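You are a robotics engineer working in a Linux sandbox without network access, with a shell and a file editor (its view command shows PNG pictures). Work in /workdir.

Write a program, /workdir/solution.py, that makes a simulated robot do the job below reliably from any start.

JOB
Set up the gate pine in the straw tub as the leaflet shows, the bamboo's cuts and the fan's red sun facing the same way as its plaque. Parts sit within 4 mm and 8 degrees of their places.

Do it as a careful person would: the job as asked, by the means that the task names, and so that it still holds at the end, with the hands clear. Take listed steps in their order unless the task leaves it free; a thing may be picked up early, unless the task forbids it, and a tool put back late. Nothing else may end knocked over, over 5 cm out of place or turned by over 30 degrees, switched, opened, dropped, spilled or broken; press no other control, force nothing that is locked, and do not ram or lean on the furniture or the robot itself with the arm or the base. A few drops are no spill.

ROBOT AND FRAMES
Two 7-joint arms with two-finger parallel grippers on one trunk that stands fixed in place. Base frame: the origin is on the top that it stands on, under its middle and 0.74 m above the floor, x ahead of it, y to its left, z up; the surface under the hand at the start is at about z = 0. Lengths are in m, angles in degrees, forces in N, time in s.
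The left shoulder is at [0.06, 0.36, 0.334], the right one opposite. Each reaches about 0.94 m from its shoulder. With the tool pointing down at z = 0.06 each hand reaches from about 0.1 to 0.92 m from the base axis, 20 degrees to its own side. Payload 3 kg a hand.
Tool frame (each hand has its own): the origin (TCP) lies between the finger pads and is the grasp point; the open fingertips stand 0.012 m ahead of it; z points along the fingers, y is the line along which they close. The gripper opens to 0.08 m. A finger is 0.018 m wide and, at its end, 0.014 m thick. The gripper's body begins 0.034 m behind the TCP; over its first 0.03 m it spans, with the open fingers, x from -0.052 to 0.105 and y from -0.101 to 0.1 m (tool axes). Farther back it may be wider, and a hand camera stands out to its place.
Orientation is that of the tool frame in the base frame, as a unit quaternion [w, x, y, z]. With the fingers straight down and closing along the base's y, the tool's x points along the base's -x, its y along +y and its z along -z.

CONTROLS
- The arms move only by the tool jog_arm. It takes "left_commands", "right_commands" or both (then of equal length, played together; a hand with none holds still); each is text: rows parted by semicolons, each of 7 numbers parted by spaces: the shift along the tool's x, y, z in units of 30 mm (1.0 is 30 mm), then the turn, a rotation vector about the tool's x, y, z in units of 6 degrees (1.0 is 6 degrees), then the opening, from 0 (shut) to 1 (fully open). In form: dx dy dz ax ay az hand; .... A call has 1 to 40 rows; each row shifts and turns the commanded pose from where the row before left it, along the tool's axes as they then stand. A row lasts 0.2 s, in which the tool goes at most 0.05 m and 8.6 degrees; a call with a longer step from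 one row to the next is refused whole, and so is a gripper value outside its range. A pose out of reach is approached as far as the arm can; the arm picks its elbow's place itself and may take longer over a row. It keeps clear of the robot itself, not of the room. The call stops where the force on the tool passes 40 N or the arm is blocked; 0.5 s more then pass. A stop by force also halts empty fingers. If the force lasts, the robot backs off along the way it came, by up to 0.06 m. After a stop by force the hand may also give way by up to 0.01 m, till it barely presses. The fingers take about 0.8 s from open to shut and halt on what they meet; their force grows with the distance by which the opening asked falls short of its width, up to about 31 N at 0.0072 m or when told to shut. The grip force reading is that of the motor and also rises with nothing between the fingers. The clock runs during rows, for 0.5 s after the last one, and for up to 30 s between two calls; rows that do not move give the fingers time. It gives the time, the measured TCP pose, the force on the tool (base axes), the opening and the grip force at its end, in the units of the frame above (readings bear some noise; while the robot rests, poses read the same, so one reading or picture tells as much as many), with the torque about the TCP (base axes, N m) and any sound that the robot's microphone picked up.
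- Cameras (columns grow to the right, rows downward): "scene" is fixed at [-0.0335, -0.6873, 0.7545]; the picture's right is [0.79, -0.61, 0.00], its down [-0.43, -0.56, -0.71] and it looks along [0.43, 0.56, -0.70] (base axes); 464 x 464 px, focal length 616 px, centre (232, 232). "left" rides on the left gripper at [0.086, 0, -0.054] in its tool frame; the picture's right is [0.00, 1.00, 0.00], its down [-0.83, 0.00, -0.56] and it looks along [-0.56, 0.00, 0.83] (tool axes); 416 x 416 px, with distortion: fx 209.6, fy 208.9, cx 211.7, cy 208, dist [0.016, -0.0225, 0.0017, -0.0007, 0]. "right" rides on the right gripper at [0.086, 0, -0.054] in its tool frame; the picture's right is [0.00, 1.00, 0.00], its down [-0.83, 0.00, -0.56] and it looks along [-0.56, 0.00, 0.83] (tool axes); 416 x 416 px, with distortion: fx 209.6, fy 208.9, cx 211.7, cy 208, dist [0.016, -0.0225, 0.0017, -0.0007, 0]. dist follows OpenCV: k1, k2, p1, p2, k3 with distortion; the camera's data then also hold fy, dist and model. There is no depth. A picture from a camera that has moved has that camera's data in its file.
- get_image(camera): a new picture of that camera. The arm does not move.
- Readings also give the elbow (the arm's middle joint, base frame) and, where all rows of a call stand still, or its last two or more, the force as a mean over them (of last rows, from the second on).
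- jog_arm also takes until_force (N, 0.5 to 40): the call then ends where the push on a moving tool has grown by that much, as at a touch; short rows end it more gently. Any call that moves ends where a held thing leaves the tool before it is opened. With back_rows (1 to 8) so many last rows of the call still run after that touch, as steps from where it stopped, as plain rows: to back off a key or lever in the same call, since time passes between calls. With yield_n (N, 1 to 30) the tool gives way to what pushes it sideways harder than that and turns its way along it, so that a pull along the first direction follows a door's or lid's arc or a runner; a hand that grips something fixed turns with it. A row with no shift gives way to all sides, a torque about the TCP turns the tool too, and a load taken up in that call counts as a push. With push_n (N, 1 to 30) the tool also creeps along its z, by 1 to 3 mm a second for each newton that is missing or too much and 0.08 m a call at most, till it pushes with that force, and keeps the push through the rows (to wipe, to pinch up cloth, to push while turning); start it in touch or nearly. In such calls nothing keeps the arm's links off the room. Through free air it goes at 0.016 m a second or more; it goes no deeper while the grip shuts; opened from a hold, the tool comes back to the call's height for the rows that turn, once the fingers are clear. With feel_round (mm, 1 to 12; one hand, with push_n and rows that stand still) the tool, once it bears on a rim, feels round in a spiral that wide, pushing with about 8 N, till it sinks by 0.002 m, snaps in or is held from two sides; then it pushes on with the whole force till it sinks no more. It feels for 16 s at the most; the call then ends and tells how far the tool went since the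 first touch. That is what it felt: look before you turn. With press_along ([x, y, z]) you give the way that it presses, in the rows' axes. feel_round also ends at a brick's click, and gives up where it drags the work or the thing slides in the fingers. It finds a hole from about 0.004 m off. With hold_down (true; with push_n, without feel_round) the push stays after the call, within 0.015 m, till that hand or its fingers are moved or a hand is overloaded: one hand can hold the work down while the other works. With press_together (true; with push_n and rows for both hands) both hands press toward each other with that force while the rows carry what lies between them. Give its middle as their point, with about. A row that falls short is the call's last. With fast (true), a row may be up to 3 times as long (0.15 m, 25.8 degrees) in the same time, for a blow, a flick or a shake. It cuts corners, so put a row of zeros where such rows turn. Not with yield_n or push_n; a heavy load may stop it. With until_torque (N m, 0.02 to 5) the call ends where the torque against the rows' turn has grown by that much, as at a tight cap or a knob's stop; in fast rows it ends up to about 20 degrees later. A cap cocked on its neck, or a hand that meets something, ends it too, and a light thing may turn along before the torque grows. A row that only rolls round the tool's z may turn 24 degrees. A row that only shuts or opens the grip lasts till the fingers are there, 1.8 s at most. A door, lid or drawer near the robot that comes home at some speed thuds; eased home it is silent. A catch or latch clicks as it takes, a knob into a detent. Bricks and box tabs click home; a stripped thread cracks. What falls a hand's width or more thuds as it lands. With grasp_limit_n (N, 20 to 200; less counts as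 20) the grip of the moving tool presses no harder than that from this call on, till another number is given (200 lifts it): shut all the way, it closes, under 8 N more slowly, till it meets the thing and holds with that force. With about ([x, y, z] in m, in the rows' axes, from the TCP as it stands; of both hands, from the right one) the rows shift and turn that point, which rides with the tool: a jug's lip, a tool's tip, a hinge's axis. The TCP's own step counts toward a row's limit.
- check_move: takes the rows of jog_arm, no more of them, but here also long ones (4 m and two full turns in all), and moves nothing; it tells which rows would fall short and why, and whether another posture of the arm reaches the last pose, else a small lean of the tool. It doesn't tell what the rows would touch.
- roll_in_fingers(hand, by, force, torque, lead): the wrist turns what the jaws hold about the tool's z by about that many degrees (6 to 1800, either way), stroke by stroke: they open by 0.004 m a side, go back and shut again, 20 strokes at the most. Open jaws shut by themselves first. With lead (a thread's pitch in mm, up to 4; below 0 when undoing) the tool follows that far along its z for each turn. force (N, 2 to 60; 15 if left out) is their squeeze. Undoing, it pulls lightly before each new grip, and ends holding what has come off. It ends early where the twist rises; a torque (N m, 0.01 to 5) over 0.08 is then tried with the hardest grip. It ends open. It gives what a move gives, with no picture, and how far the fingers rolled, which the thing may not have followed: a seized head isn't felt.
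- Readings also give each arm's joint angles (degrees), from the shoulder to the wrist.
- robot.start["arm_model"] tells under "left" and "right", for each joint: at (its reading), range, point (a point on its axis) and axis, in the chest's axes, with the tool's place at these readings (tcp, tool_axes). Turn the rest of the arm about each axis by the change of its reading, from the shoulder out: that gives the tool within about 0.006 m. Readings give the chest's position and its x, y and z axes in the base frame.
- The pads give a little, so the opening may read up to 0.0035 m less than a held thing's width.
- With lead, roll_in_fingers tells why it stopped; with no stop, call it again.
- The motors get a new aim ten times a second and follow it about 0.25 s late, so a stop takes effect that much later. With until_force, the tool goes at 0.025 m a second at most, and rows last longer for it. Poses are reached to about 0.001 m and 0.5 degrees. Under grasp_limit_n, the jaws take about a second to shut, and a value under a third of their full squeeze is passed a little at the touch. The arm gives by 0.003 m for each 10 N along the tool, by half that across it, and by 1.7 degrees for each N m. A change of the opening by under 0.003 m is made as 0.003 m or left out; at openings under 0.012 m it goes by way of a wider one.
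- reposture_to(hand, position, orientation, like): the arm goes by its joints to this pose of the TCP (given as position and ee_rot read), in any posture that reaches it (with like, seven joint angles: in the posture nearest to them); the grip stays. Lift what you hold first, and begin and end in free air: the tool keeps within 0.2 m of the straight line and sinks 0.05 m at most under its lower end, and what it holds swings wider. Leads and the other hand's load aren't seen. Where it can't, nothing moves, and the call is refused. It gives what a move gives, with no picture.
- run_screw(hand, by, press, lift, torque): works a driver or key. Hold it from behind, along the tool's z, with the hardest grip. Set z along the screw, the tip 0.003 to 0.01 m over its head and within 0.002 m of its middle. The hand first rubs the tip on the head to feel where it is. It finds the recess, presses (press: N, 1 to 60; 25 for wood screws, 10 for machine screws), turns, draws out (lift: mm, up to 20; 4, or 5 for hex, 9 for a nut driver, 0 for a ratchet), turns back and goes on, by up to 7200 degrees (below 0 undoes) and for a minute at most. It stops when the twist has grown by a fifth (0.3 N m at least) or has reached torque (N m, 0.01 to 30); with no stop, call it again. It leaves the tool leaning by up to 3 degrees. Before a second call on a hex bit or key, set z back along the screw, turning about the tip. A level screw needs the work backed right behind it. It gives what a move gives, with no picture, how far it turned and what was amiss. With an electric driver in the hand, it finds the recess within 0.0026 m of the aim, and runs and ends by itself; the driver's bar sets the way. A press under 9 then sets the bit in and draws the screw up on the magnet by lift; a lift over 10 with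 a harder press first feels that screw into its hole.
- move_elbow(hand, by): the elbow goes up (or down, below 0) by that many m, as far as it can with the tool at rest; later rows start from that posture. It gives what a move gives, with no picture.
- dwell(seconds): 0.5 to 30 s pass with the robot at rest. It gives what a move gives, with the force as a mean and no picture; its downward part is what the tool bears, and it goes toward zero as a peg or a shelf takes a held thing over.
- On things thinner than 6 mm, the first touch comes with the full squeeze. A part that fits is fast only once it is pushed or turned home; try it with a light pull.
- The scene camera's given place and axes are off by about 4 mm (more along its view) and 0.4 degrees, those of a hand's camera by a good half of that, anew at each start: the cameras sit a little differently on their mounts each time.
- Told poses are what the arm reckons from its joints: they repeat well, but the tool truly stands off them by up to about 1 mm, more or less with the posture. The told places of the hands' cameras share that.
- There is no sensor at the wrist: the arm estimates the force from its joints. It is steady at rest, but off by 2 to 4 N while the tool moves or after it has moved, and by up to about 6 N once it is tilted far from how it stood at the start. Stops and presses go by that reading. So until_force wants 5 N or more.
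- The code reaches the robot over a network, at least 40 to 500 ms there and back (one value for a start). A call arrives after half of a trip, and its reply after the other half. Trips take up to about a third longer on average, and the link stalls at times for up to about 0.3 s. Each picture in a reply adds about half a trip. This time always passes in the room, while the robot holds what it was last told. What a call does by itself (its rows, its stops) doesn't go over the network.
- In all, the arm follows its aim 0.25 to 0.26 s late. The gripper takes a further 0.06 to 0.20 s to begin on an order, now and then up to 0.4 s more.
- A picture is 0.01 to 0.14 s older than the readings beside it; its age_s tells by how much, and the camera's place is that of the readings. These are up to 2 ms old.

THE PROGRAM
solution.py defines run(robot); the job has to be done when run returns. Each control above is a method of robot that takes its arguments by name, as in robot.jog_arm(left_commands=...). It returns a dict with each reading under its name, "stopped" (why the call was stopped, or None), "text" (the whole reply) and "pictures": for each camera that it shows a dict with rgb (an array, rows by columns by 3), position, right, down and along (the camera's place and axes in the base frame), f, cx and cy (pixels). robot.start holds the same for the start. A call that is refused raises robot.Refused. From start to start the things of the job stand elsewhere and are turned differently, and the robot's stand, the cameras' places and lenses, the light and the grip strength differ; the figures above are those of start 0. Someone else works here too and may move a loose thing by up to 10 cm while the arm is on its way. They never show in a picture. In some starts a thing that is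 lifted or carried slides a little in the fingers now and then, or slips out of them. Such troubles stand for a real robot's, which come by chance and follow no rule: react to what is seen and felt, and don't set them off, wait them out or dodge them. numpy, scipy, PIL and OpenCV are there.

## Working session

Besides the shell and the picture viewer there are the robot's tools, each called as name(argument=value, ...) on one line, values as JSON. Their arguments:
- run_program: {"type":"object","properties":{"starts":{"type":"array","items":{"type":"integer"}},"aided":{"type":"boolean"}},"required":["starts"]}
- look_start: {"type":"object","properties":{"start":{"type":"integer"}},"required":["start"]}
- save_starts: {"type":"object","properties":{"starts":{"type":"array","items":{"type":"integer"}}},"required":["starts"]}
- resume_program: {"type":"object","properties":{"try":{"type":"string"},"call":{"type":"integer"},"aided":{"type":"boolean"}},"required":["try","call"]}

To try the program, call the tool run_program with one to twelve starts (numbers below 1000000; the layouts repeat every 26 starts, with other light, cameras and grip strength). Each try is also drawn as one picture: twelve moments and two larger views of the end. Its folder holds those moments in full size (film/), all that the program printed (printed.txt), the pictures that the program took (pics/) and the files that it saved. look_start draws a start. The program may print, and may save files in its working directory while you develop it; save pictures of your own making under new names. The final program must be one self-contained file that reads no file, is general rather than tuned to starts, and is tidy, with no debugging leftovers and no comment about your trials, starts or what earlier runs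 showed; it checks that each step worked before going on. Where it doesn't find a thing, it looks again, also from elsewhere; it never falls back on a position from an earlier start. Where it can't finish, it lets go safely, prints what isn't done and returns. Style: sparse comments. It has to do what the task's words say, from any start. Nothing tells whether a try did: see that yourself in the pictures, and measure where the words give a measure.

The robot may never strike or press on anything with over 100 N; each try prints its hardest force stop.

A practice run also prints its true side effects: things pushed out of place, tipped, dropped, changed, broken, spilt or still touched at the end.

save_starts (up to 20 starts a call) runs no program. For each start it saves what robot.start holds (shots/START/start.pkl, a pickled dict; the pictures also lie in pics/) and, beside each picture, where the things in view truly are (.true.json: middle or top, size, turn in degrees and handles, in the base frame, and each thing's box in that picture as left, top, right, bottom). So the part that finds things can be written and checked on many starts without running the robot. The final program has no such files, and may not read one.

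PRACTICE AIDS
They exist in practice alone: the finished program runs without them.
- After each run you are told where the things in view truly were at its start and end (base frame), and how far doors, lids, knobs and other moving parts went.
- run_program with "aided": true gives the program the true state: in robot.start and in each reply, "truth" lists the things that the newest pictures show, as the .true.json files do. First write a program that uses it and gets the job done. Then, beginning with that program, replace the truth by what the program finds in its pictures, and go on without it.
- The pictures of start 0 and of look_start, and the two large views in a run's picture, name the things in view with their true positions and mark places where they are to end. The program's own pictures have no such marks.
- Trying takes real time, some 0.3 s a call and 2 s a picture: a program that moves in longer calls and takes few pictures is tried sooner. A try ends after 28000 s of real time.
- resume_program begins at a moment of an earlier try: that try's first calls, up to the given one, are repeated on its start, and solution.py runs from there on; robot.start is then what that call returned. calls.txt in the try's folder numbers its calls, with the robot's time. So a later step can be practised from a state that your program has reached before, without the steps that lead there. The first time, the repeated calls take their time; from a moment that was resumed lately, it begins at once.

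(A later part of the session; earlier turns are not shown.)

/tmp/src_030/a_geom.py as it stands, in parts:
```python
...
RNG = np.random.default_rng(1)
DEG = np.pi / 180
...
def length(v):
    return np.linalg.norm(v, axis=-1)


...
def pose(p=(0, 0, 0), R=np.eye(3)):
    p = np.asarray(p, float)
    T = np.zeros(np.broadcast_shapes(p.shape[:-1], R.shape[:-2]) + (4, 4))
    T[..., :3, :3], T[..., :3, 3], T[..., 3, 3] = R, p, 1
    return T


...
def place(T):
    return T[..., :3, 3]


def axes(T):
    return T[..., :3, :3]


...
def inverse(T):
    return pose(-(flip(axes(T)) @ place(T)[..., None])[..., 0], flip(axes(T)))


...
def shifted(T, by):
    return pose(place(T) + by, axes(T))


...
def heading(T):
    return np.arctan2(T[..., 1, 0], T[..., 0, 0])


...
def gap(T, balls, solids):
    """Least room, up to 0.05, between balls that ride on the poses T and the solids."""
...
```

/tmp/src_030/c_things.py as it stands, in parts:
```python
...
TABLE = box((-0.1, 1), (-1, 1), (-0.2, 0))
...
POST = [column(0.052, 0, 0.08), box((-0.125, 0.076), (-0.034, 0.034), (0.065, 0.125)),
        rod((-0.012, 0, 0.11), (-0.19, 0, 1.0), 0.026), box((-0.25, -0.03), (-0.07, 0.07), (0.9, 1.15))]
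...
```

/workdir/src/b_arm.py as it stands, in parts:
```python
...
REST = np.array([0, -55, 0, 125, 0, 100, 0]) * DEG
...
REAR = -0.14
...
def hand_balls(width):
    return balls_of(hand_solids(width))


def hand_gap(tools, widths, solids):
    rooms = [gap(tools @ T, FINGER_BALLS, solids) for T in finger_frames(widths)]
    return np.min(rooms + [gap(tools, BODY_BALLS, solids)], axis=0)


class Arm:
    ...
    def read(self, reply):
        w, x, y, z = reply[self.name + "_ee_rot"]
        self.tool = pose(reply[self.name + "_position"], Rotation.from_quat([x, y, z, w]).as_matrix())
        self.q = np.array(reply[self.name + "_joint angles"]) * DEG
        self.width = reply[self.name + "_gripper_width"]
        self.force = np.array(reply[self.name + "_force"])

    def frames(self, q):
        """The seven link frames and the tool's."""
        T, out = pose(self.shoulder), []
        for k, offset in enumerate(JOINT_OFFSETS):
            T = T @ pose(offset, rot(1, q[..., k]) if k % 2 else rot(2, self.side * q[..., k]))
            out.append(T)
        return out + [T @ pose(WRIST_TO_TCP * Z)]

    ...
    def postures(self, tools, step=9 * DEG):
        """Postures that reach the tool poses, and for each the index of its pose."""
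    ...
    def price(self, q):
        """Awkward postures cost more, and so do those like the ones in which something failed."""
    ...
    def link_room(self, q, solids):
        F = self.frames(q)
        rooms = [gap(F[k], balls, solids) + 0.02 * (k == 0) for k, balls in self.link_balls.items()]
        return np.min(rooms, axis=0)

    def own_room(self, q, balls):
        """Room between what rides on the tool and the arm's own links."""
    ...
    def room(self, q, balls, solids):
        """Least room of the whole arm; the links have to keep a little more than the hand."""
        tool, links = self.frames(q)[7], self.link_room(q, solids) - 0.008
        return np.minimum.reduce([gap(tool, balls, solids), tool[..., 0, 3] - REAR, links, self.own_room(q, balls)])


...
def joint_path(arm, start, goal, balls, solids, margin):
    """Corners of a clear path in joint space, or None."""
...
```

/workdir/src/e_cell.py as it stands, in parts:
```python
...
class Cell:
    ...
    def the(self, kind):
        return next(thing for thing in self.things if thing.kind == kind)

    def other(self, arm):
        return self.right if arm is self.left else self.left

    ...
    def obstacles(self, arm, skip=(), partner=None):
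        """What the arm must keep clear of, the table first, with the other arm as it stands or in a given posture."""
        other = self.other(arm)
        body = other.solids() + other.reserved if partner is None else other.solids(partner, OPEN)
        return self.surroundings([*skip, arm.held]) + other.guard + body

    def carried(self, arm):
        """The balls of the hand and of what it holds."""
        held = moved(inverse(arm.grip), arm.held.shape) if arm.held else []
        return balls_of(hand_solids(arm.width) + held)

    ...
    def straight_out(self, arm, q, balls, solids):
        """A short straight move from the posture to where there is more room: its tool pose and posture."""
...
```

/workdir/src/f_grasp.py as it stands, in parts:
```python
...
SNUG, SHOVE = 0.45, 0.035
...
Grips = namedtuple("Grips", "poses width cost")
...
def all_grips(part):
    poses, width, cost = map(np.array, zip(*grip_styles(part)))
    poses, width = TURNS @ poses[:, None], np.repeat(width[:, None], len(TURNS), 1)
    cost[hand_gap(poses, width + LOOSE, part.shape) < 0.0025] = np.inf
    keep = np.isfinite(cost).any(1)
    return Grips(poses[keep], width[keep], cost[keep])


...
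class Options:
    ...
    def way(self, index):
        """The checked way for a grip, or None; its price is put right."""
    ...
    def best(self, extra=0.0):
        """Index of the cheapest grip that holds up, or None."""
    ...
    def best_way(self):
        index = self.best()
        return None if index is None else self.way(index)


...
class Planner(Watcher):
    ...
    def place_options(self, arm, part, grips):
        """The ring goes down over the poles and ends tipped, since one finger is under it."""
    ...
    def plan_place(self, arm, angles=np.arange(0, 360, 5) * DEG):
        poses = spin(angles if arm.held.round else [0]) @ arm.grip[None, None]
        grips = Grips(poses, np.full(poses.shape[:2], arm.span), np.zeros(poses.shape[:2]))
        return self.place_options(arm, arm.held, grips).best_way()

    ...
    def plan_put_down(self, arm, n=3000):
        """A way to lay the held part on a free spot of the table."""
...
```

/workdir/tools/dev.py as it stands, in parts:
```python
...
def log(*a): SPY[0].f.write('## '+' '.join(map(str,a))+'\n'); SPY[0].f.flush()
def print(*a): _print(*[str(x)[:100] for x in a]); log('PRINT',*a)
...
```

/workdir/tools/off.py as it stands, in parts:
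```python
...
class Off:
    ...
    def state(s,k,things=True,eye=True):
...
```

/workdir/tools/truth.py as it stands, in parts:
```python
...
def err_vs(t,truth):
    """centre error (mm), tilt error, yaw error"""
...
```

View /workdir/runs/032_start254/film.png

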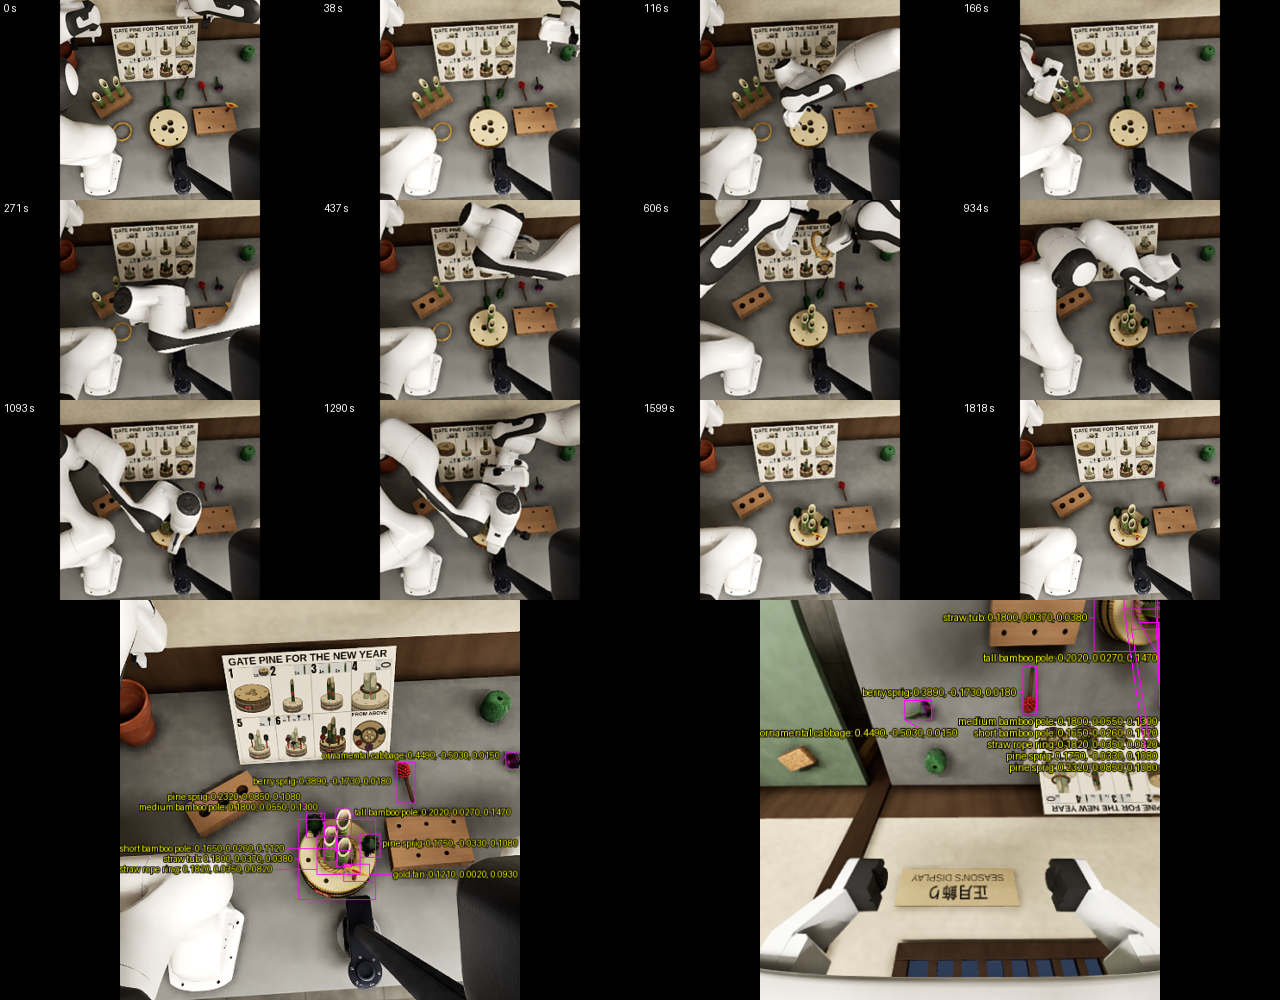

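```bash
cd /workdir; cat > /tmp/a.py <<'E'
exec(open('/workdir/tools/off.py').read())
np.set_printoptions(precision=3,suppress=True,linewidth=200)
def why(j,a,q,balls):
    F=a.frames(q); out=[]
    groups={'table':[TABLE],'post':POST,'cam':j.fixed[1:2],'guard':j.other(a).guard,'other':j.other(a).solids(),**{t.kind+str(i):t.solids() for i,t in enumerate(j.things) if t is not a.held}}
    for n,s in groups.items():
        h,l=gap(F[7],balls,s),a.link_room(q,s)-.008
        if h<.04: out.append('hand-%s %.0f'%(n,h*1000))
        if l<.04: out.append('link-%s %.0f'%(n,l*1000))
    out.append('own %.0f rear %.0f'%(a.own_room(q,balls)*1000,(F[7][0,3]-REAR)*1000)); return ', '.join(out)
if __name__=='__main__':
  o=Off('032_start254')
  for k,e in enumerate(o.log):
    if e['part']!='cabbage' or not e['tag'].endswith('carry_on') or k>150: continue
    j=o.state(k); a=[a for a in j.arms if a.held][0]
    for lee in (1,SNUG):
        j.leeway=lee; w=j.plan_place(a)
        if w is None: continue
        balls,solids=j.carried(a),j.obstacles(a); into,end=j.straight_out(a,w.start,balls,solids)
        print(k,a.name,lee,round(w.price,1),'goal',(w.start/DEG).round(),place(w.track[0]),w.track[0][:3,2],'\n    ',why(j,a,w.start,balls),'\n   end',None if into is None else place(into),why(j,a,end,balls))
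        for m in (.03,.014):
            t0=time.time(); p=joint_path(a,a.q,end,balls,solids,m); print('   ',m,p and len(p),'%.1fs'%(time.time()-t0))
  o=Off('032_start235'); j=o.state(53); a=j.left
  print('put_down',j.plan_put_down(a), why(j,a,a.q,j.carried(a)))
  p=a.held; p.pose=shifted(p.pose,[0,0,-.0387]); a.held=None; a.q=np.array([26, -91, 101, 164, -144, -27, 68])*DEG; a.width=.0416
  print(why(j,a,a.q,j.carried(a)),a.limits/DEG)
E
python3 /tmp/a.py
```

```text
136 right 1 5.4 goal [ 57.  61.  60. 101. -65. 149. -46.] [0.098 0.078 0.195] [ 0.81  -0.586  0.   ] 
     hand-post 31, link-post 18, link-other 6, hand-tub0 38, own 26 rear 238 
   end [0.073 0.095 0.195] hand-post 31, link-post 22, hand-guard 34, hand-other 26, link-other 23, own 22 rear 213
    0.03 None 5.2s
    0.014 None 5.5s
136 right 0.45 5.6 goal [ 56.  60.  59. 104. -66. 146. -46.] [0.114 0.07  0.182] [ 0.81  -0.586  0.   ] 
     hand-post 32, link-post 15, link-other 4, hand-tub0 25, hand-medium pole8 31, hand-short pole9 39, hand-ring10 27, hand-fan15 31, own 29 rear 254 
   end [0.073 0.099 0.182] hand-post 33, link-post 22, hand-guard 29, hand-other 24, link-other 28, hand-tub0 39, own 24 rear 213
    0.03 None 5.0s
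    0.014 None 5.2s
137 right 1 5.4 goal [ 57.  61.  60. 101. -65. 149. -46.] [0.098 0.078 0.195] [ 0.81  -0.586  0.   ] 
     hand-post 31, link-post 18, link-other 6, hand-tub0 38, own 26 rear 238 
   end [0.073 0.095 0.195] hand-post 31, link-post 22, hand-guard 34, hand-other 26, link-other 23, own 22 rear 213
    0.03 None 5.0s
    0.014 None 5.1s
137 right 0.45 5.6 goal [ 56.  60.  59. 104. -66. 146. -46.] [0.114 0.07  0.182] [ 0.81  -0.586  0.   ] 
     hand-post 32, link-post 15, link-other 4, hand-tub0 25, hand-medium pole8 31, hand-short pole9 39, hand-ring10 27, hand-fan15 31, own 29 rear 254 
   end [0.073 0.099 0.182] hand-post 33, link-post 22, hand-guard 29, hand-other 24, link-other 28, hand-tub0 39, own 24 rear 213
    0.03 None 4.8s
    0.014 None 5.3s
143 left 1 6.5 goal [ 30. -57. 121. 164. 138. -19.   8.] [0.097 0.077 0.196] [ 0.72  -0.574 -0.391] 
     hand-post 23, hand-tub0 38, own 26 rear 237 
   end None hand-post 23, hand-tub0 38, own 26 rear 237
    0.03 None 3.7s
    0.014 None 3.7s
143 left 0.45 6.4 goal [  32.  -74.   97.  162. -152.  -13.  -82.] [0.113 0.069 0.182] [ 0.72  -0.574 -0.391] 
     hand-post 26, link-post 28, hand-tub0 25, hand-medium pole8 31, hand-short pole9 39, hand-ring10 27, hand-fan15 31, own 25 rear 253 
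   end None hand-post 26, link-post 28, hand-tub0 25, hand-medium pole8 31, hand-short pole9 39, hand-ring10 27, hand-fan15 31, own 25 rear 253
    0.03 None 3.9s
    0.014 None 4.0s
144 left 1 6.5 goal [ 30. -57. 121. 164. 138. -19.   8.] [0.097 0.077 0.196] [ 0.72  -0.574 -0.391] 
     hand-post 23, hand-tub0 38, own 26 rear 237 
   end None hand-post 23, hand-tub0 38, own 26 rear 237
    0.03 None 3.7s
    0.014 None 4.1s
144 left 0.45 6.4 goal [  32.  -74.   97.  162. -152.  -13.  -82.] [0.113 0.069 0.182] [ 0.72  -0.574 -0.391] 
     hand-post 26, link-post 28, hand-tub0 25, hand-medium pole8 31, hand-short pole9 39, hand-ring10 27, hand-fan15 31, own 25 rear 253 
   end None hand-post 26, link-post 28, hand-tub0 25, hand-medium pole8 31, hand-short pole9 39, hand-ring10 27, hand-fan15 31, own 25 rear 253
    0.03 None 3.9s
    0.014 None 3.9s
145 left 1 6.5 goal [ 30. -57. 121. 164. 138. -19.   8.] [0.097 0.077 0.196] [ 0.72  -0.574 -0.391] 
     hand-post 23, hand-tub0 38, own 26 rear 237 
   end None hand-post 23, hand-tub0 38, own 26 rear 237
    0.03 None 3.8s
    0.014 None 4.4s
145 left 0.45 6.4 goal [  32.  -74.   97.  162. -152.  -13.  -82.] [0.113 0.069 0.182] [ 0.72  -0.574 -0.391] 
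     hand-post 26, link-post 28, hand-tub0 25, hand-medium pole8 31, hand-short pole9 39, hand-ring10 27, hand-fan15 31, own 25 rear 253 
   end None hand-post 26, link-post 28, hand-tub0 25, hand-medium pole8 31, hand-short pole9 39, hand-ring10 27, hand-fan15 31, own 25 rear 253
    0.03 None 4.0s
    0.014 None 4.1s
put_down None link-post 15, hand-tub0 40, hand-tall pole7 32, hand-medium pole8 28, own 17 rear 349
link-post 18, hand-short pole9 9, own 16 rear 323 [[-164.  -99. -164.    6. -164.  -33. -209.]
 [ 164.   99.  164.  174.  164.  179.  119.]]
```

```bash
cd /workdir; cat > /tmp/b.py <<'E'
exec(open('/tmp/a.py').read().split("if __name__")[0])
o=Off('032_start254'); j=o.state(136); p=j.right.held; grips=all_grips(p)
t0=time.time(); q=REST+RNG.normal(size=(2000,7))*.5; j.right.room(q,j.carried(j.right),j.obstacles(j.right)); print('room us',(time.time()-t0)/2000*1e6)
for a in j.arms: a.held=None; a.q=REST
for lee in (1,SNUG):
  j.leeway=lee
  for a in j.arms:
    P=j.place_options(a,p,grips); print(lee,a.name,'finite',np.isfinite(P.price).sum(),'cost finite',np.isfinite(P.cost).sum())
    for n in range(7):
        i=P.best()
        if i is None: break
        w=P.way(i); a.held,a.grip,a.width=p,w.grip,w.width
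        balls,solids=j.carried(a),j.obstacles(a); into,end=j.straight_out(a,w.start,balls,solids); path=joint_path(a,REST,end,balls,solids,.014); a.held=None; a.width=.08
        print('  %.1f'%w.price,(w.start/DEG).round(),'z',w.track[0][:3,2].round(2),'x',w.track[0][:3,0].round(2),'at',(place(w.grip)*1000).round(),'path',path and len(path),flush=True)
        T=P.tracks[0].reshape(P.price.shape+(4,4)); near=length(axes(T)-axes(w.track[0])).sum(-1)<1.2; P.price[near]=np.inf
E
python3 /tmp/b.py
```

```text
room us 54.04770374298096
1 left finite 32 cost finite 44
  6.9 [  30.  -38.   54.  161. -145.  -21. -172.] z [ 0.35 -0.36 -0.87] x [-0.6   0.62 -0.5 ] at [-0. -1. 82.] path 3
  7.0 [  50.  -29.   27.  165. -147.  -14.  -19.] z [ 0.2  -0.46 -0.87] x [ 0.35 -0.79  0.5 ] at [-1. -1. 82.] path 1
  8.0 [ 31. -57. 121. 164. 138. -19.   8.] z [ 0.72 -0.58 -0.39] x [-0.58 -0.19 -0.79] at [-0. -2. 81.] path None
  11.1 [  28.  -51.   70.  161. -148.  -21.   35.] z [ 0.54 -0.39 -0.74] x [ 0.6  -0.43  0.67] at [-0. -1. 82.] path 2
1 right finite 11 cost finite 26
  4.6 [   2.   60.   95.  134.  -62.   87. -172.] z [ 0.15 -0.21 -0.97] x [-0.54  0.8  -0.26] at [-0. -0. 82.] path 2
  7.1 [ 57.  61.  60. 101. -65. 149. -46.] z [ 0.81 -0.59  0.  ] x [0.41 0.56 0.72] at [-0. -2. 80.] path None
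  7.5 [-17. -68. 110. 111.   1.  96.  89.] z [ 0.73 -0.66 -0.2 ] x [-0.45 -0.24 -0.86] at [-1. -2. 81.] path None
  7.9 [ 14.  55.  89. 124. -56. 100.   8.] z [ 0.28 -0.41 -0.87] x [ 0.49 -0.72  0.5 ] at [-1. -1. 82.] path 2
0.45 left finite 49 cost finite 64
  5.6 [  50.  -24.   21.  165. -144.   -9.  -28.] z [ 0.2  -0.46 -0.87] x [ 0.35 -0.79  0.5 ] at [-1. -1. 82.] path 1
  5.8 [  19.  -36.   67.  157. -151.  -21. -154.] z [ 0.41 -0.29 -0.87] x [-0.7   0.51 -0.5 ] at [-0. -1. 82.] path 1
  7.2 [  23.  -49.   71.  162. -143.  -16.   26.] z [ 0.54 -0.39 -0.74] x [ 0.6  -0.43  0.67] at [-0. -1. 82.] path 3
  7.9 [ 28. -63. 124. 164. 141. -13.   8.] z [ 0.72 -0.58 -0.39] x [-0.58 -0.19 -0.79] at [-0. -2. 81.] path None
  9.7 [ 26. -62. 119. 160. 150. -15. -37.] z [ 0.74 -0.53 -0.41] x [-0.33  0.24 -0.91] at [-0. -2. 81.] path None
0.45 right finite 19 cost finite 43
  4.5 [  -2.   40.   91.  137.  -51.   71. -181.] z [ 0.15 -0.21 -0.97] x [-0.54  0.8  -0.26] at [-0. -0. 82.] path 3
  6.1 [ 11.  62.  89. 124. -58. 102.  17.] z [ 0.2  -0.46 -0.87] x [ 0.35 -0.79  0.5 ] at [-1. -1. 82.] path 2
  7.3 [ 55.  61.  59. 104. -66. 146. -46.] z [ 0.81 -0.59  0.  ] x [0.41 0.56 0.72] at [-0. -2. 80.] path None
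  7.6 [-17. -69. 111. 113.   2.  93.  89.] z [ 0.73 -0.66 -0.2 ] x [-0.45 -0.24 -0.86] at [-1. -2. 81.] path None
  9.0 [-11. -62. 107. 122.   5.  80. -64.] z [ 0.74 -0.53 -0.41] x [ 0.33 -0.24  0.91] at [-0. -2. 81.] path None
```

```bash
cd /workdir; cat > /tmp/b.py <<'E'
exec(open('/tmp/a.py').read().split("if __name__")[0])
o=Off('032_start235'); j=o.state(53); a=j.left; p=a.held
print(inverse(p.pose)@a.tool)
_o=j.options
def opt(*x):
    global P; P=_o(*x); print('grips',np.isfinite(P.grips.cost).sum(),'cost',np.isfinite(P.cost).sum(),'price',np.isfinite(P.price).sum()); return P
j.options=opt
print(j.plan_put_down(a))
T=P.tracks[1][np.isfinite(P.grips.cost).ravel()]; print('down',(T[:,2,2]<-.7).sum(),'table gap',np.sort(hand_gap(T[T[:,2,2]<-.7],np.array(.04),[TABLE]))[-10:])
grips=all_grips(p)
for lee in (1,SNUG):
  j.leeway=lee
  for a in j.arms:
    P=j.place_options(a,p,grips); print(lee,a.name)
    for n in range(7):
        i=P.best()
        if i is None: break
        w=P.way(i)
        print('  %.1f'%w.price,(w.start/DEG).round(),'z',w.track[0][:3,2].round(2),'x',w.track[0][:3,0].round(2),'at',(place(w.grip)*1000).round(),flush=True)
        T=P.tracks[0].reshape(P.price.shape+(4,4)); near=length(axes(T)-axes(w.track[0])).sum(-1)<.7; P.price[near]=np.inf
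E
python3 /tmp/b.py; grep "^##" runs/032_start235/spy.txt | grep "plan_pick\|SNUG"
```

```text
[[-0.16   0.643 -0.749  0.002]
 [ 0.146  0.766  0.626 -0.   ]
 [ 0.976 -0.009 -0.216  0.116]
 [ 0.     0.     0.     1.   ]]
grips 310 cost 44 price 4
Way(arm=<__main__.Arm object at 0x7f04723fc6e0>, grip=array([[-0.16 ,  0.643, -0.749,  0.002],
       [ 0.146,  0.766,  0.626, -0.   ],
       [ 0.976, -0.009, -0.216,  0.116],
       [ 0.   ,  0.   ,  0.   ,  1.   ]]), width=np.float64(0.0279), start=array([ 1.531,  1.194, -0.798,  1.101,  0.449,  0.952, -0.803]), track=array([[[ 0.149,  0.921,  0.359,  0.486],
        [ 0.981, -0.184,  0.067, -0.31 ],
        [ 0.128,  0.342, -0.931,  0.111],
        [ 0.   ,  0.   ,  0.   ,  1.   ]],

       [[ 0.149,  0.921,  0.359,  0.486],
        [ 0.981, -0.184,  0.067, -0.31 ],
        [ 0.128,  0.342, -0.931,  0.051],
        [ 0.   ,  0.   ,  0.   ,  1.   ]],

       [[ 0.149,  0.921,  0.359,  0.479],
        [ 0.981, -0.184,  0.067, -0.311],
        [ 0.128,  0.342, -0.931,  0.07 ],
        [ 0.   ,  0.   ,  0.   ,  1.   ]],

       [[ 0.149,  0.921,  0.359,  0.473],
        [ 0.981, -0.184,  0.067, -0.312],
        [ 0.128,  0.342, -0.931,  0.114],
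        [ 0.   ,  0.   ,  0.   ,  1.   ]]]), price=np.float64(3.538992796678852))
down 78 table gap [0.032 0.033 0.033 0.034 0.036 0.037 0.04  0.041 0.042 0.044]
grips 1281 cost 3 price 0
1 left
grips 1281 cost 3 price 0
1 right
grips 1281 cost 3 price 0
0.45 left
grips 1281 cost 3 price 0
0.45 right
## plan_pick tall pole tall pole left price 1.6 at [0.0, 0.0, 204.0] lean 38 w28 cpu 2
## plan_pick medium pole medium pole left price 4.3 at [2.0, 3.0, 84.0] lean 77 w28 cpu 3
## plan_pick short pole short pole left price 16.4 at [3.0, -2.0, 72.0] lean 64 w28 cpu 2
## plan_pick short pole short pole left price 8.1 at [3.0, -2.0, 94.0] lean 64 w28 cpu 4
## SNUG short pole 8.1
## plan_pick short pole short pole left price 12.0 at [0.0, 0.0, 114.0] lean 38 w28 cpu 5
## plan_pick medium pole medium pole right price 5.2 at [1.0, 3.0, 151.0] lean 64 w28 cpu 4
## plan_pick medium pole medium pole left price 4.3 at [2.0, 3.0, 84.0] lean 77 w28 cpu 3
## plan_pick short pole short pole left price 11.0 at [3.0, -3.0, 115.0] lean 77 w28 cpu 3
```

```bash
cd /workdir; cat > /tmp/b.py <<'E'
exec(open('/tmp/a.py').read().split("if __name__")[0])
o=Off('032_start235')
for k in (49,53):
  j=o.state(k); a=j.left; p=a.held
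  for n in ('tub','tall pole','medium pole'): t=j.the(n); print(n,place(t.pose),t.pose[:3,2],heading(t.pose)/DEG,err_vs(t,o.log[k]['truth']))
  poses=a.grip[None,None]; g=Grips(poses,np.full((1,1),a.span),np.zeros((1,1)))
  P=j.place_options(a,p,g); print(k,P.cost,P.price,P.best_way() is not None)
  groups={'post':POST,'base':a.base,**{t.kind:t.solids() for t in j.things if t.kind in('tub','tall pole','medium pole')}}
  for s,T in enumerate(P.tracks[:,0]):
    print('  ',s,place(T),{n:round(float(hand_gap(T[None],np.array([a.span+P.gapes[s]]),so)[0])*1000) for n,so in groups.items()},len(a.postures(T[None])[0]))
  q=a.postures(P.tracks[4,0][None])[0]; print(np.c_[(q/DEG).round(),a.link_room(q,P.solids)*1000,a.own_room(q,hand_balls(.04))*1000].round())
E
python3 /tmp/b.py
```

```text
tub [0.255 0.099 0.   ] [-0.  0.  1.] -157.58857178299053 (array([-1.697,  0.754, -0.5  ]), 0, np.float64(0.4114282170094725))
tall pole [0.266 0.079 0.03 ] [-0.007 -0.004  1.   ] -157.2885244142631 (array([-1.274,  0.858,  0.957]), np.float64(0.48414965658003595), np.float64(-0.2885244142630979))
medium pole [0.268 0.115 0.031] [-0.001  0.002  1.   ] -158.64698166890963 (array([-1.336,  0.443,  0.873]), np.float64(0.13792769108307498), np.float64(0.35301833109037695))
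49 [2.895] [[8.468]] True
   0 [0.209 0.108 0.23 ] {'post': 50, 'base': 50, 'tub': 50, 'tall pole': 34, 'medium pole': 29} 6
   1 [0.231 0.104 0.205] {'post': 50, 'base': 50, 'tub': 50, 'tall pole': 12, 'medium pole': 7} 6
   2 [0.231 0.104 0.186] {'post': 50, 'base': 50, 'tub': 50, 'tall pole': 12, 'medium pole': 4} 6
   3 [0.231 0.104 0.166] {'post': 50, 'base': 50, 'tub': 50, 'tall pole': 12, 'medium pole': 4} 7
   4 [0.231 0.104 0.145] {'post': 36, 'base': 50, 'tub': 29, 'tall pole': 13, 'medium pole': 4} 6
   5 [0.217 0.108 0.149] {'post': 33, 'base': 50, 'tub': 33, 'tall pole': 27, 'medium pole': 19} 4
   6 [0.198 0.114 0.154] {'post': 32, 'base': 50, 'tub': 43, 'tall pole': 47, 'medium pole': 38} 3
   7 [0.198 0.114 0.179] {'post': 50, 'base': 50, 'tub': 50, 'tall pole': 46, 'medium pole': 38} 4
[[  13.  -93.  107.  164. -115.  -16.   44.   36.   16.]
 [  12.  -91.  109.  162. -123.  -15.   53.   26.   34.]
 [  11.  -90.  110.  160. -131.  -14.   62.   18.   45.]
 [  10.  -89.  112.  158. -138.  -13.   71.   12.   45.]
 [   9.  -88.  114.  157. -145.  -13.   80.    9.   45.]
 [   9.  -87.  116.  156. -153.  -13.   89.    7.   45.]]
tub [0.259 0.098 0.   ] [-0.  0.  1.] -159.14118285506362 (array([ 1.091,  1.663, -0.5  ]), 0, np.float64(-0.14118285506361147))
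tall pole [0.266 0.079 0.03 ] [-0.007 -0.004  1.   ] -157.2885244142631 (array([-1.274,  2.858,  0.957]), np.float64(0.48414965658003595), np.float64(-1.288524414263112))
medium pole [0.268 0.115 0.031] [-0.001  0.002  1.   ] -158.64698166890963 (array([-2.336,  3.443,  0.873]), np.float64(0.13792769108307498), np.float64(-0.6469816689096372))
53 [inf] [[inf]] False
   0 [0.215 0.106 0.231] {'post': 50, 'base': 50, 'tub': 50, 'tall pole': 28, 'medium pole': 23} 7
   1 [0.237 0.102 0.206] {'post': 50, 'base': 50, 'tub': 50, 'tall pole': 6, 'medium pole': 1} 6
   2 [0.237 0.102 0.186] {'post': 50, 'base': 50, 'tub': 50, 'tall pole': 6, 'medium pole': -3} 6
   3 [0.237 0.102 0.166] {'post': 50, 'base': 50, 'tub': 49, 'tall pole': 6, 'medium pole': -3} 7
   4 [0.237 0.102 0.146] {'post': 36, 'base': 50, 'tub': 28, 'tall pole': 7, 'medium pole': -3} 7
   5 [0.223 0.106 0.149] {'post': 34, 'base': 50, 'tub': 32, 'tall pole': 21, 'medium pole': 12} 5
   6 [0.205 0.113 0.153] {'post': 31, 'base': 50, 'tub': 40, 'tall pole': 41, 'medium pole': 31} 3
   7 [0.205 0.113 0.178] {'post': 50, 'base': 50, 'tub': 50, 'tall pole': 41, 'medium pole': 31} 4
[[  13.  -92.  107.  166. -108.  -12.   35.   50.   -5.]
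 [  12.  -91.  108.  164. -116.  -11.   44.   40.   16.]
 [  11.  -90.  109.  162. -124.  -11.   53.   30.   33.]
 [  10.  -90.  111.  160. -131.  -11.   62.   22.   43.]
 [  10.  -89.  113.  159. -138.  -11.   71.   17.   43.]
 [   9.  -89.  115.  157. -146.  -11.   80.   13.   43.]
 [   8.  -88.  117.  156. -153.  -11.   89.   12.   43.]]
```

```bash
cd /workdir && ls && wc -l src/* && cat src/b_arm.py
```

```text
layouts.pkl
pics
runs
shots
solution.py
src
start0
tools
view
   209 src/a_geom.py
   244 src/b_arm.py
    81 src/c_things.py
   517 src/d_vision.py
   177 src/e_cell.py
   355 src/e_look.py
   421 src/f_grasp.py
   258 src/g_job.py
  2262 total
# ---------------------------------------------------------------- the arms

JOINT_OFFSETS = np.array([[0, 0, 0], [0, 0, 0], [0, 0, 0], [0.0825, 0, 0.316],
                          [-0.0825, 0, 0.384], [0, 0, 0], [-0.088, 0, 0]])
WRIST_TO_TCP = 0.207
JOINT_WEIGHTS = np.array([1.0, 1.0, 0.8, 0.8, 0.5, 0.5, 0.3])
REST = np.array([0, -55, 0, 125, 0, 100, 0]) * DEG
OPEN, EMPTY, PADS = 0.08, 0.0008, 0.0015
REAR = -0.14
PALM = [box((-0.024, 0.024), (-0.102, 0.102), (-0.1, -0.033)),
        box((-0.053, -0.02), (-0.018, 0.018), (-0.087, -0.04)),
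        rod((0.093, 0, -0.092), (0.093, 0, -0.046), 0.021),
        rod((0.02, 0, -0.098), (0.085, 0, -0.072), 0.012)]
WRIST = [column(0.047, -0.285, -0.09), rod((0, -0.09, -0.125), (0, 0.09, -0.125), 0.032)]
FINGER = [box((-0.009, 0.009), (0, 0.014), (-0.008, 0.012)), rod((0, 0.0115, -0.008), (0, 0.018, -0.04), 0.0115)]
FINGER_BALLS, BODY_BALLS = balls_of(FINGER), balls_of(PALM + WRIST)


def finger_frames(width):
    return [spin(turn) @ pose(np.minimum(width, OPEN)[..., None] / 2 * Y) for turn in (0, np.pi)]


def hand_solids(width):
    return [s for T in finger_frames(width) for s in moved(T, FINGER)] + PALM + WRIST


def hand_balls(width):
    return balls_of(hand_solids(width))


def hand_gap(tools, widths, solids):
    rooms = [gap(tools @ T, FINGER_BALLS, solids) for T in finger_frames(widths)]
    return np.min(rooms + [gap(tools, BODY_BALLS, solids)], axis=0)


class Arm:
    """Kinematics, shape and last known state of one arm."""

    def __init__(self, name, start):
        model = start["arm_model"][name]
        self.name = name
        self.side = side = 1 if name == "right" else -1
        self.shoulder = np.array(start["chest position"]) + model["point"][0]
        self.limits = np.array(model["range"]).T * DEG
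        self.links = {
            0: [rod((0, -0.12, 0), (0, 0.12, 0), 0.074)],
            2: [rod((0, 0, 0.03), (0, 0, 0.28), 0.066), rod((0, 0, 0.2), (0.0825, 0, 0.316), 0.064)],
            3: [rod((0, -0.115, 0), (0, 0.115, 0), 0.062), rod((0, 0, 0), (-0.0825, 0, 0.11), 0.064),
                rod((-0.0825, 0, 0.02), (-0.0825, 0, 0.13), 0.06)],
            4: [rod((0, 0, -0.3), (0, 0, -0.17), 0.06), rod((0, side * 0.04, -0.2), (0, side * 0.08, 0), 0.045),
                rod((0, -side * 0.05, 0), (0, side * 0.13, 0), 0.056)],
            5: [rod((0, 0, 0), (-0.1, 0, 0), 0.052)]}
        self.link_balls = {k: balls_of(solids) for k, solids in self.links.items()}
        foot = pose(self.shoulder * [1, 1, 0])
        self.base = moved(foot, [column(0.072, 0, 0.16), column(0.068, 0.16, 0.34),
                                 box((-0.155, 0.025), (-0.095, 0.095), (0, 0.03)),
                                 box((-0.15, 0), (-0.07, 0.07), (0, 0.12))])
        self.guard = self.base + moved(foot, [column(0.098, 0, 0.14)])  # the robot keeps the other hand out of this
        self.held = None
        self.grip, self.span = np.eye(4), 0.0
        self.reserved, self.failed, self.trail = [], [], []
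        self.opening = 1.0
        self.eye, self.gain = np.eye(4), None
        self.read(start)

    def read(self, reply):
        w, x, y, z = reply[self.name + "_ee_rot"]
        self.tool = pose(reply[self.name + "_position"], Rotation.from_quat([x, y, z, w]).as_matrix())
        self.q = np.array(reply[self.name + "_joint angles"]) * DEG
        self.width = reply[self.name + "_gripper_width"]
        self.force = np.array(reply[self.name + "_force"])

    def frames(self, q):
        """The seven link frames and the tool's."""
        T, out = pose(self.shoulder), []
        for k, offset in enumerate(JOINT_OFFSETS):
            T = T @ pose(offset, rot(1, q[..., k]) if k % 2 else rot(2, self.side * q[..., k]))
            out.append(T)
        return out + [T @ pose(WRIST_TO_TCP * Z)]

    def solids(self, q=None, width=None):
        F = self.frames(self.q if q is None else q)
        hand = hand_solids(self.width if width is None else width)
        return moved(F[7], hand) + [s for k, link in self.links.items() for s in moved(F[k], link)]

    def slack(self, q):
        """How far the joints are from their ends and the elbow from being stretched."""
        ends = np.minimum(q - self.limits[0], self.limits[1] - q).min(-1)
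        return np.minimum(ends, q[..., 3] - 35 * DEG)

    def postures(self, tools, step=9 * DEG):
        """Postures that reach the tool poses, and for each the index of its pose."""
        last = np.arange(self.limits[0, 6] + 10 * DEG, self.limits[1, 6] - 8 * DEG, step)
        index = np.repeat(np.arange(len(tools)), len(last))
        q7 = np.tile(last, len(tools))
        R6 = axes(tools)[index] @ rot(2, -self.side * q7)
        d = place(tools)[index] - WRIST_TO_TCP * R6[..., 2] - R6 @ JOINT_OFFSETS[6] - self.shoulder
        upper, fore = JOINT_OFFSETS[3], JOINT_OFFSETS[4]
        with np.errstate(invalid="ignore"):
            cosine = (length(d) ** 2 - upper @ upper - fore @ fore) / (2 * length(upper) * length(fore))
            q4 = np.arccos(cosine) + angle_between(upper, fore)
            d4, d6 = rot(1, -q4) @ upper + fore, np.einsum("nij,ni->nj", R6, d)
            swing = np.arccos(d4[:, 2] / np.hypot(d6[:, 0], d6[:, 2]))
        out = []
        for wrist, shoulder in product((1, -1), (1, -1)):
            q6 = wrap(wrist * swing - np.arctan2(d6[:, 0], d6[:, 2]))
            d5 = np.einsum("nij,nj->ni", rot(1, q6), d6)
            q5 = wrap(np.arctan2(0, d4[:, 0]) - np.arctan2(d5[:, 1], d5[:, 0]))
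            R3 = R6 @ rot(1, -q6) @ rot(2, -q5) @ rot(1, -q4)
            q1 = np.arctan2(shoulder * R3[:, 1, 2], shoulder * R3[:, 0, 2])
            q2 = shoulder * np.arccos(np.clip(R3[:, 2, 2], -1, 1))
            q3 = np.arctan2(shoulder * R3[:, 2, 1], -shoulder * R3[:, 2, 0])
            out.append(np.c_[self.side * q1, q2, self.side * q3, q4, self.side * q5, q6, q7])
        q, index = np.vstack(out), np.tile(index, 4)
        good = (self.slack(q) > 5 * DEG) & (abs(q[:, 0]) < 120 * DEG) & (abs(q[:, 2]) < 125 * DEG)
        return q[good], index[good]

    def jacobian(self, q):
        F = self.frames(q)
        turn = np.stack([T[..., :3, 1] if k % 2 else self.side * T[..., :3, 2] for k, T in enumerate(F[:7])], -2)
        lever = place(F[7])[..., None, :] - np.stack([place(T) for T in F[:7]], -2)
        return F[7], flip(np.concatenate([np.cross(turn, lever), turn], -1))

    def follow(self, q, tools, each=False, slack=3 * DEG):
        """The postures through which the arm jogs along the tool poses, and whether it keeps up."""
        out, good = [], []
        for goal in tools:
            for _ in range(2):
                T, J = self.jacobian(q)
                error = np.concatenate([place(goal) - place(T), to_vector(axes(goal) @ flip(axes(T)))], -1)
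                q = q + (flip(J) @ np.linalg.solve(J @ flip(J) + 1e-5 * np.eye(6), error[..., None]))[..., 0]
            good.append((length(error) < 0.006) & (self.slack(q) > slack))
            out.append(q)
        return np.array(out), np.array(good) if each else np.all(good, axis=0)

    def ease(self, q):
        """From 0 to 1: how freely the tool can move on from these postures."""
        J = self.jacobian(q)[1]
        least = np.sqrt(np.maximum(np.linalg.eigvalsh(J @ flip(J))[..., 0], 0))
        upright = (q[..., 1] + 85 * DEG) / (25 * DEG)
        return np.clip(np.minimum.reduce([least / 0.1, self.slack(q) / (20 * DEG), upright]), 0, 1)

    def price(self, q):
        """Awkward postures cost more, and so do those like the ones in which something failed."""
        price = 0.3 * joint_distance(q, REST) + 3 * (1 - self.ease(q))
        T = self.frames(q)[7]
        for bad in self.failed:
            B = self.frames(bad)[7]
            apart = length(place(T) - place(B)) / 0.08 + length(axes(T) - axes(B)).sum(-1) / 1.5
            price += 3 * np.maximum(1 - joint_distance(q, bad) / 0.6, 0) + 3 * np.maximum(1 - apart, 0)
        return price

    @contextmanager
    def trying(self, q):
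        """Remembers the posture if what is done with it fails."""
        try:
            yield
        except Trouble:
            self.failed.append(q)
            raise

    def link_room(self, q, solids):
        F = self.frames(q)
        rooms = [gap(F[k], balls, solids) + 0.02 * (k == 0) for k, balls in self.link_balls.items()]
        return np.min(rooms, axis=0)

    def own_room(self, q, balls):
        """Room between what rides on the tool and the arm's own links."""
        F = self.frames(q)
        rooms = [gap(F[7], balls, self.base)] + [gap(F[k], self.link_balls[k], self.base) for k in (4, 5)]
        rooms += [gap(inverse(F[k]) @ F[7], balls, self.links[k]) for k in (0, 2, 3)]
        rooms += [gap(inverse(F[0]) @ F[k], self.link_balls[k], self.links[0]) for k in (4, 5)]
        front = balls[balls[:, 2] > -0.1]
        rooms.append(gap(inverse(F[4]) @ F[7], front, self.links[4]) + 0.01)
        return np.min(rooms, axis=0)

    def room(self, q, balls, solids):
        """Least room of the whole arm; the links have to keep a little more than the hand."""
        tool, links = self.frames(q)[7], self.link_room(q, solids) - 0.008
        return np.minimum.reduce([gap(tool, balls, solids), tool[..., 0, 3] - REAR, links, self.own_room(q, balls)])


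def joint_distance(a, b):
    return length((a - b) * JOINT_WEIGHTS)


def joint_path(arm, start, goal, balls, solids, margin):
    """Corners of a clear path in joint space, or None."""
    ends = np.array([start, goal])
    tight = arm.room(ends, balls, solids) - 0.002

    def free_share(a, b):
        t = np.linspace(0, 1, int(joint_distance(a, b) / 0.03) + 2)
        q = a + t[:, None] * (b - a)
        need = np.minimum(margin, (tight + 0.04 * joint_distance(q[:, None], ends)).min(1))
        blocked = np.flatnonzero(arm.room(q, balls, solids) < need)
        return t[max(blocked[0] - 2, 0)] if len(blocked) else 1.0

    def grow(tree, target):
        nodes, parents = tree
        near = int(np.argmin(joint_distance(np.array(nodes), target)))
        share = free_share(nodes[near], target)
        if share > 0:
            nodes.append(nodes[near] + share * (target - nodes[near]))
            parents.append(near)
        return share

    def branch(tree):
        out, k = [], len(tree[0]) - 1
        while k >= 0:
            out.append(tree[0][k])
            k = tree[1][k]
        return out

    def targets():
        """Postures to grow towards, and for which tree: first those the arm came by, then ever wilder ones."""
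        yield from itertools.product(arm.trail[:-7:-1], (0, 1))
        for spread, count in ((0.2, 24), (0.3, 24), (0.4, 40), (0.6, 60), (1.0, 80)):
            q = RNG.dirichlet([1, 1, 1], 1000) @ np.array([start, goal, REST]) + RNG.normal(size=(1000, 7)) * spread
            x, y, z = place(arm.frames(q)[7]).T
            q = q[(arm.ease(q) > 0.7) & ((x > 0.15) & (abs(y) < 0.6) & (z < 0.7) | (spread == 1))]
            q = q[arm.room(q, balls, solids) > margin + 0.005]
            detour = joint_distance(q[:, None], ends).sum(1)
            yield from zip(q[np.argsort(detour)][:2 * count:2], itertools.cycle((0, 1)))
            for side in (0, 1) * 2:
                q = RNG.choice(trees[side][0], 300) + RNG.normal(size=(300, 7)) * 0.25
                q = q[(arm.ease(q) > 0.5) & (arm.room(q, balls, solids) > margin)]
                yield from zip(q[np.argsort(joint_distance(q, REST))[:16:2]], itertools.repeat(side))

    if free_share(start, goal) == 1:
        return [goal]
    trees = ([start], [-1]), ([goal], [-1])
    for target, side in targets():
        one, other = trees[side], trees[1 - side]
        if grow(one, target) > 0 and grow(other, one[0][-1]) == 1:
            path = branch(trees[0])[::-1] + branch(trees[1])[1:]
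            out, k = [], 0
            while k < len(path) - 1:
                k = next((j for j in range(len(path) - 1, k + 1, -1) if free_share(path[k], path[j]) == 1), k + 1)
                out.append(path[k])
            return out
    return None
```

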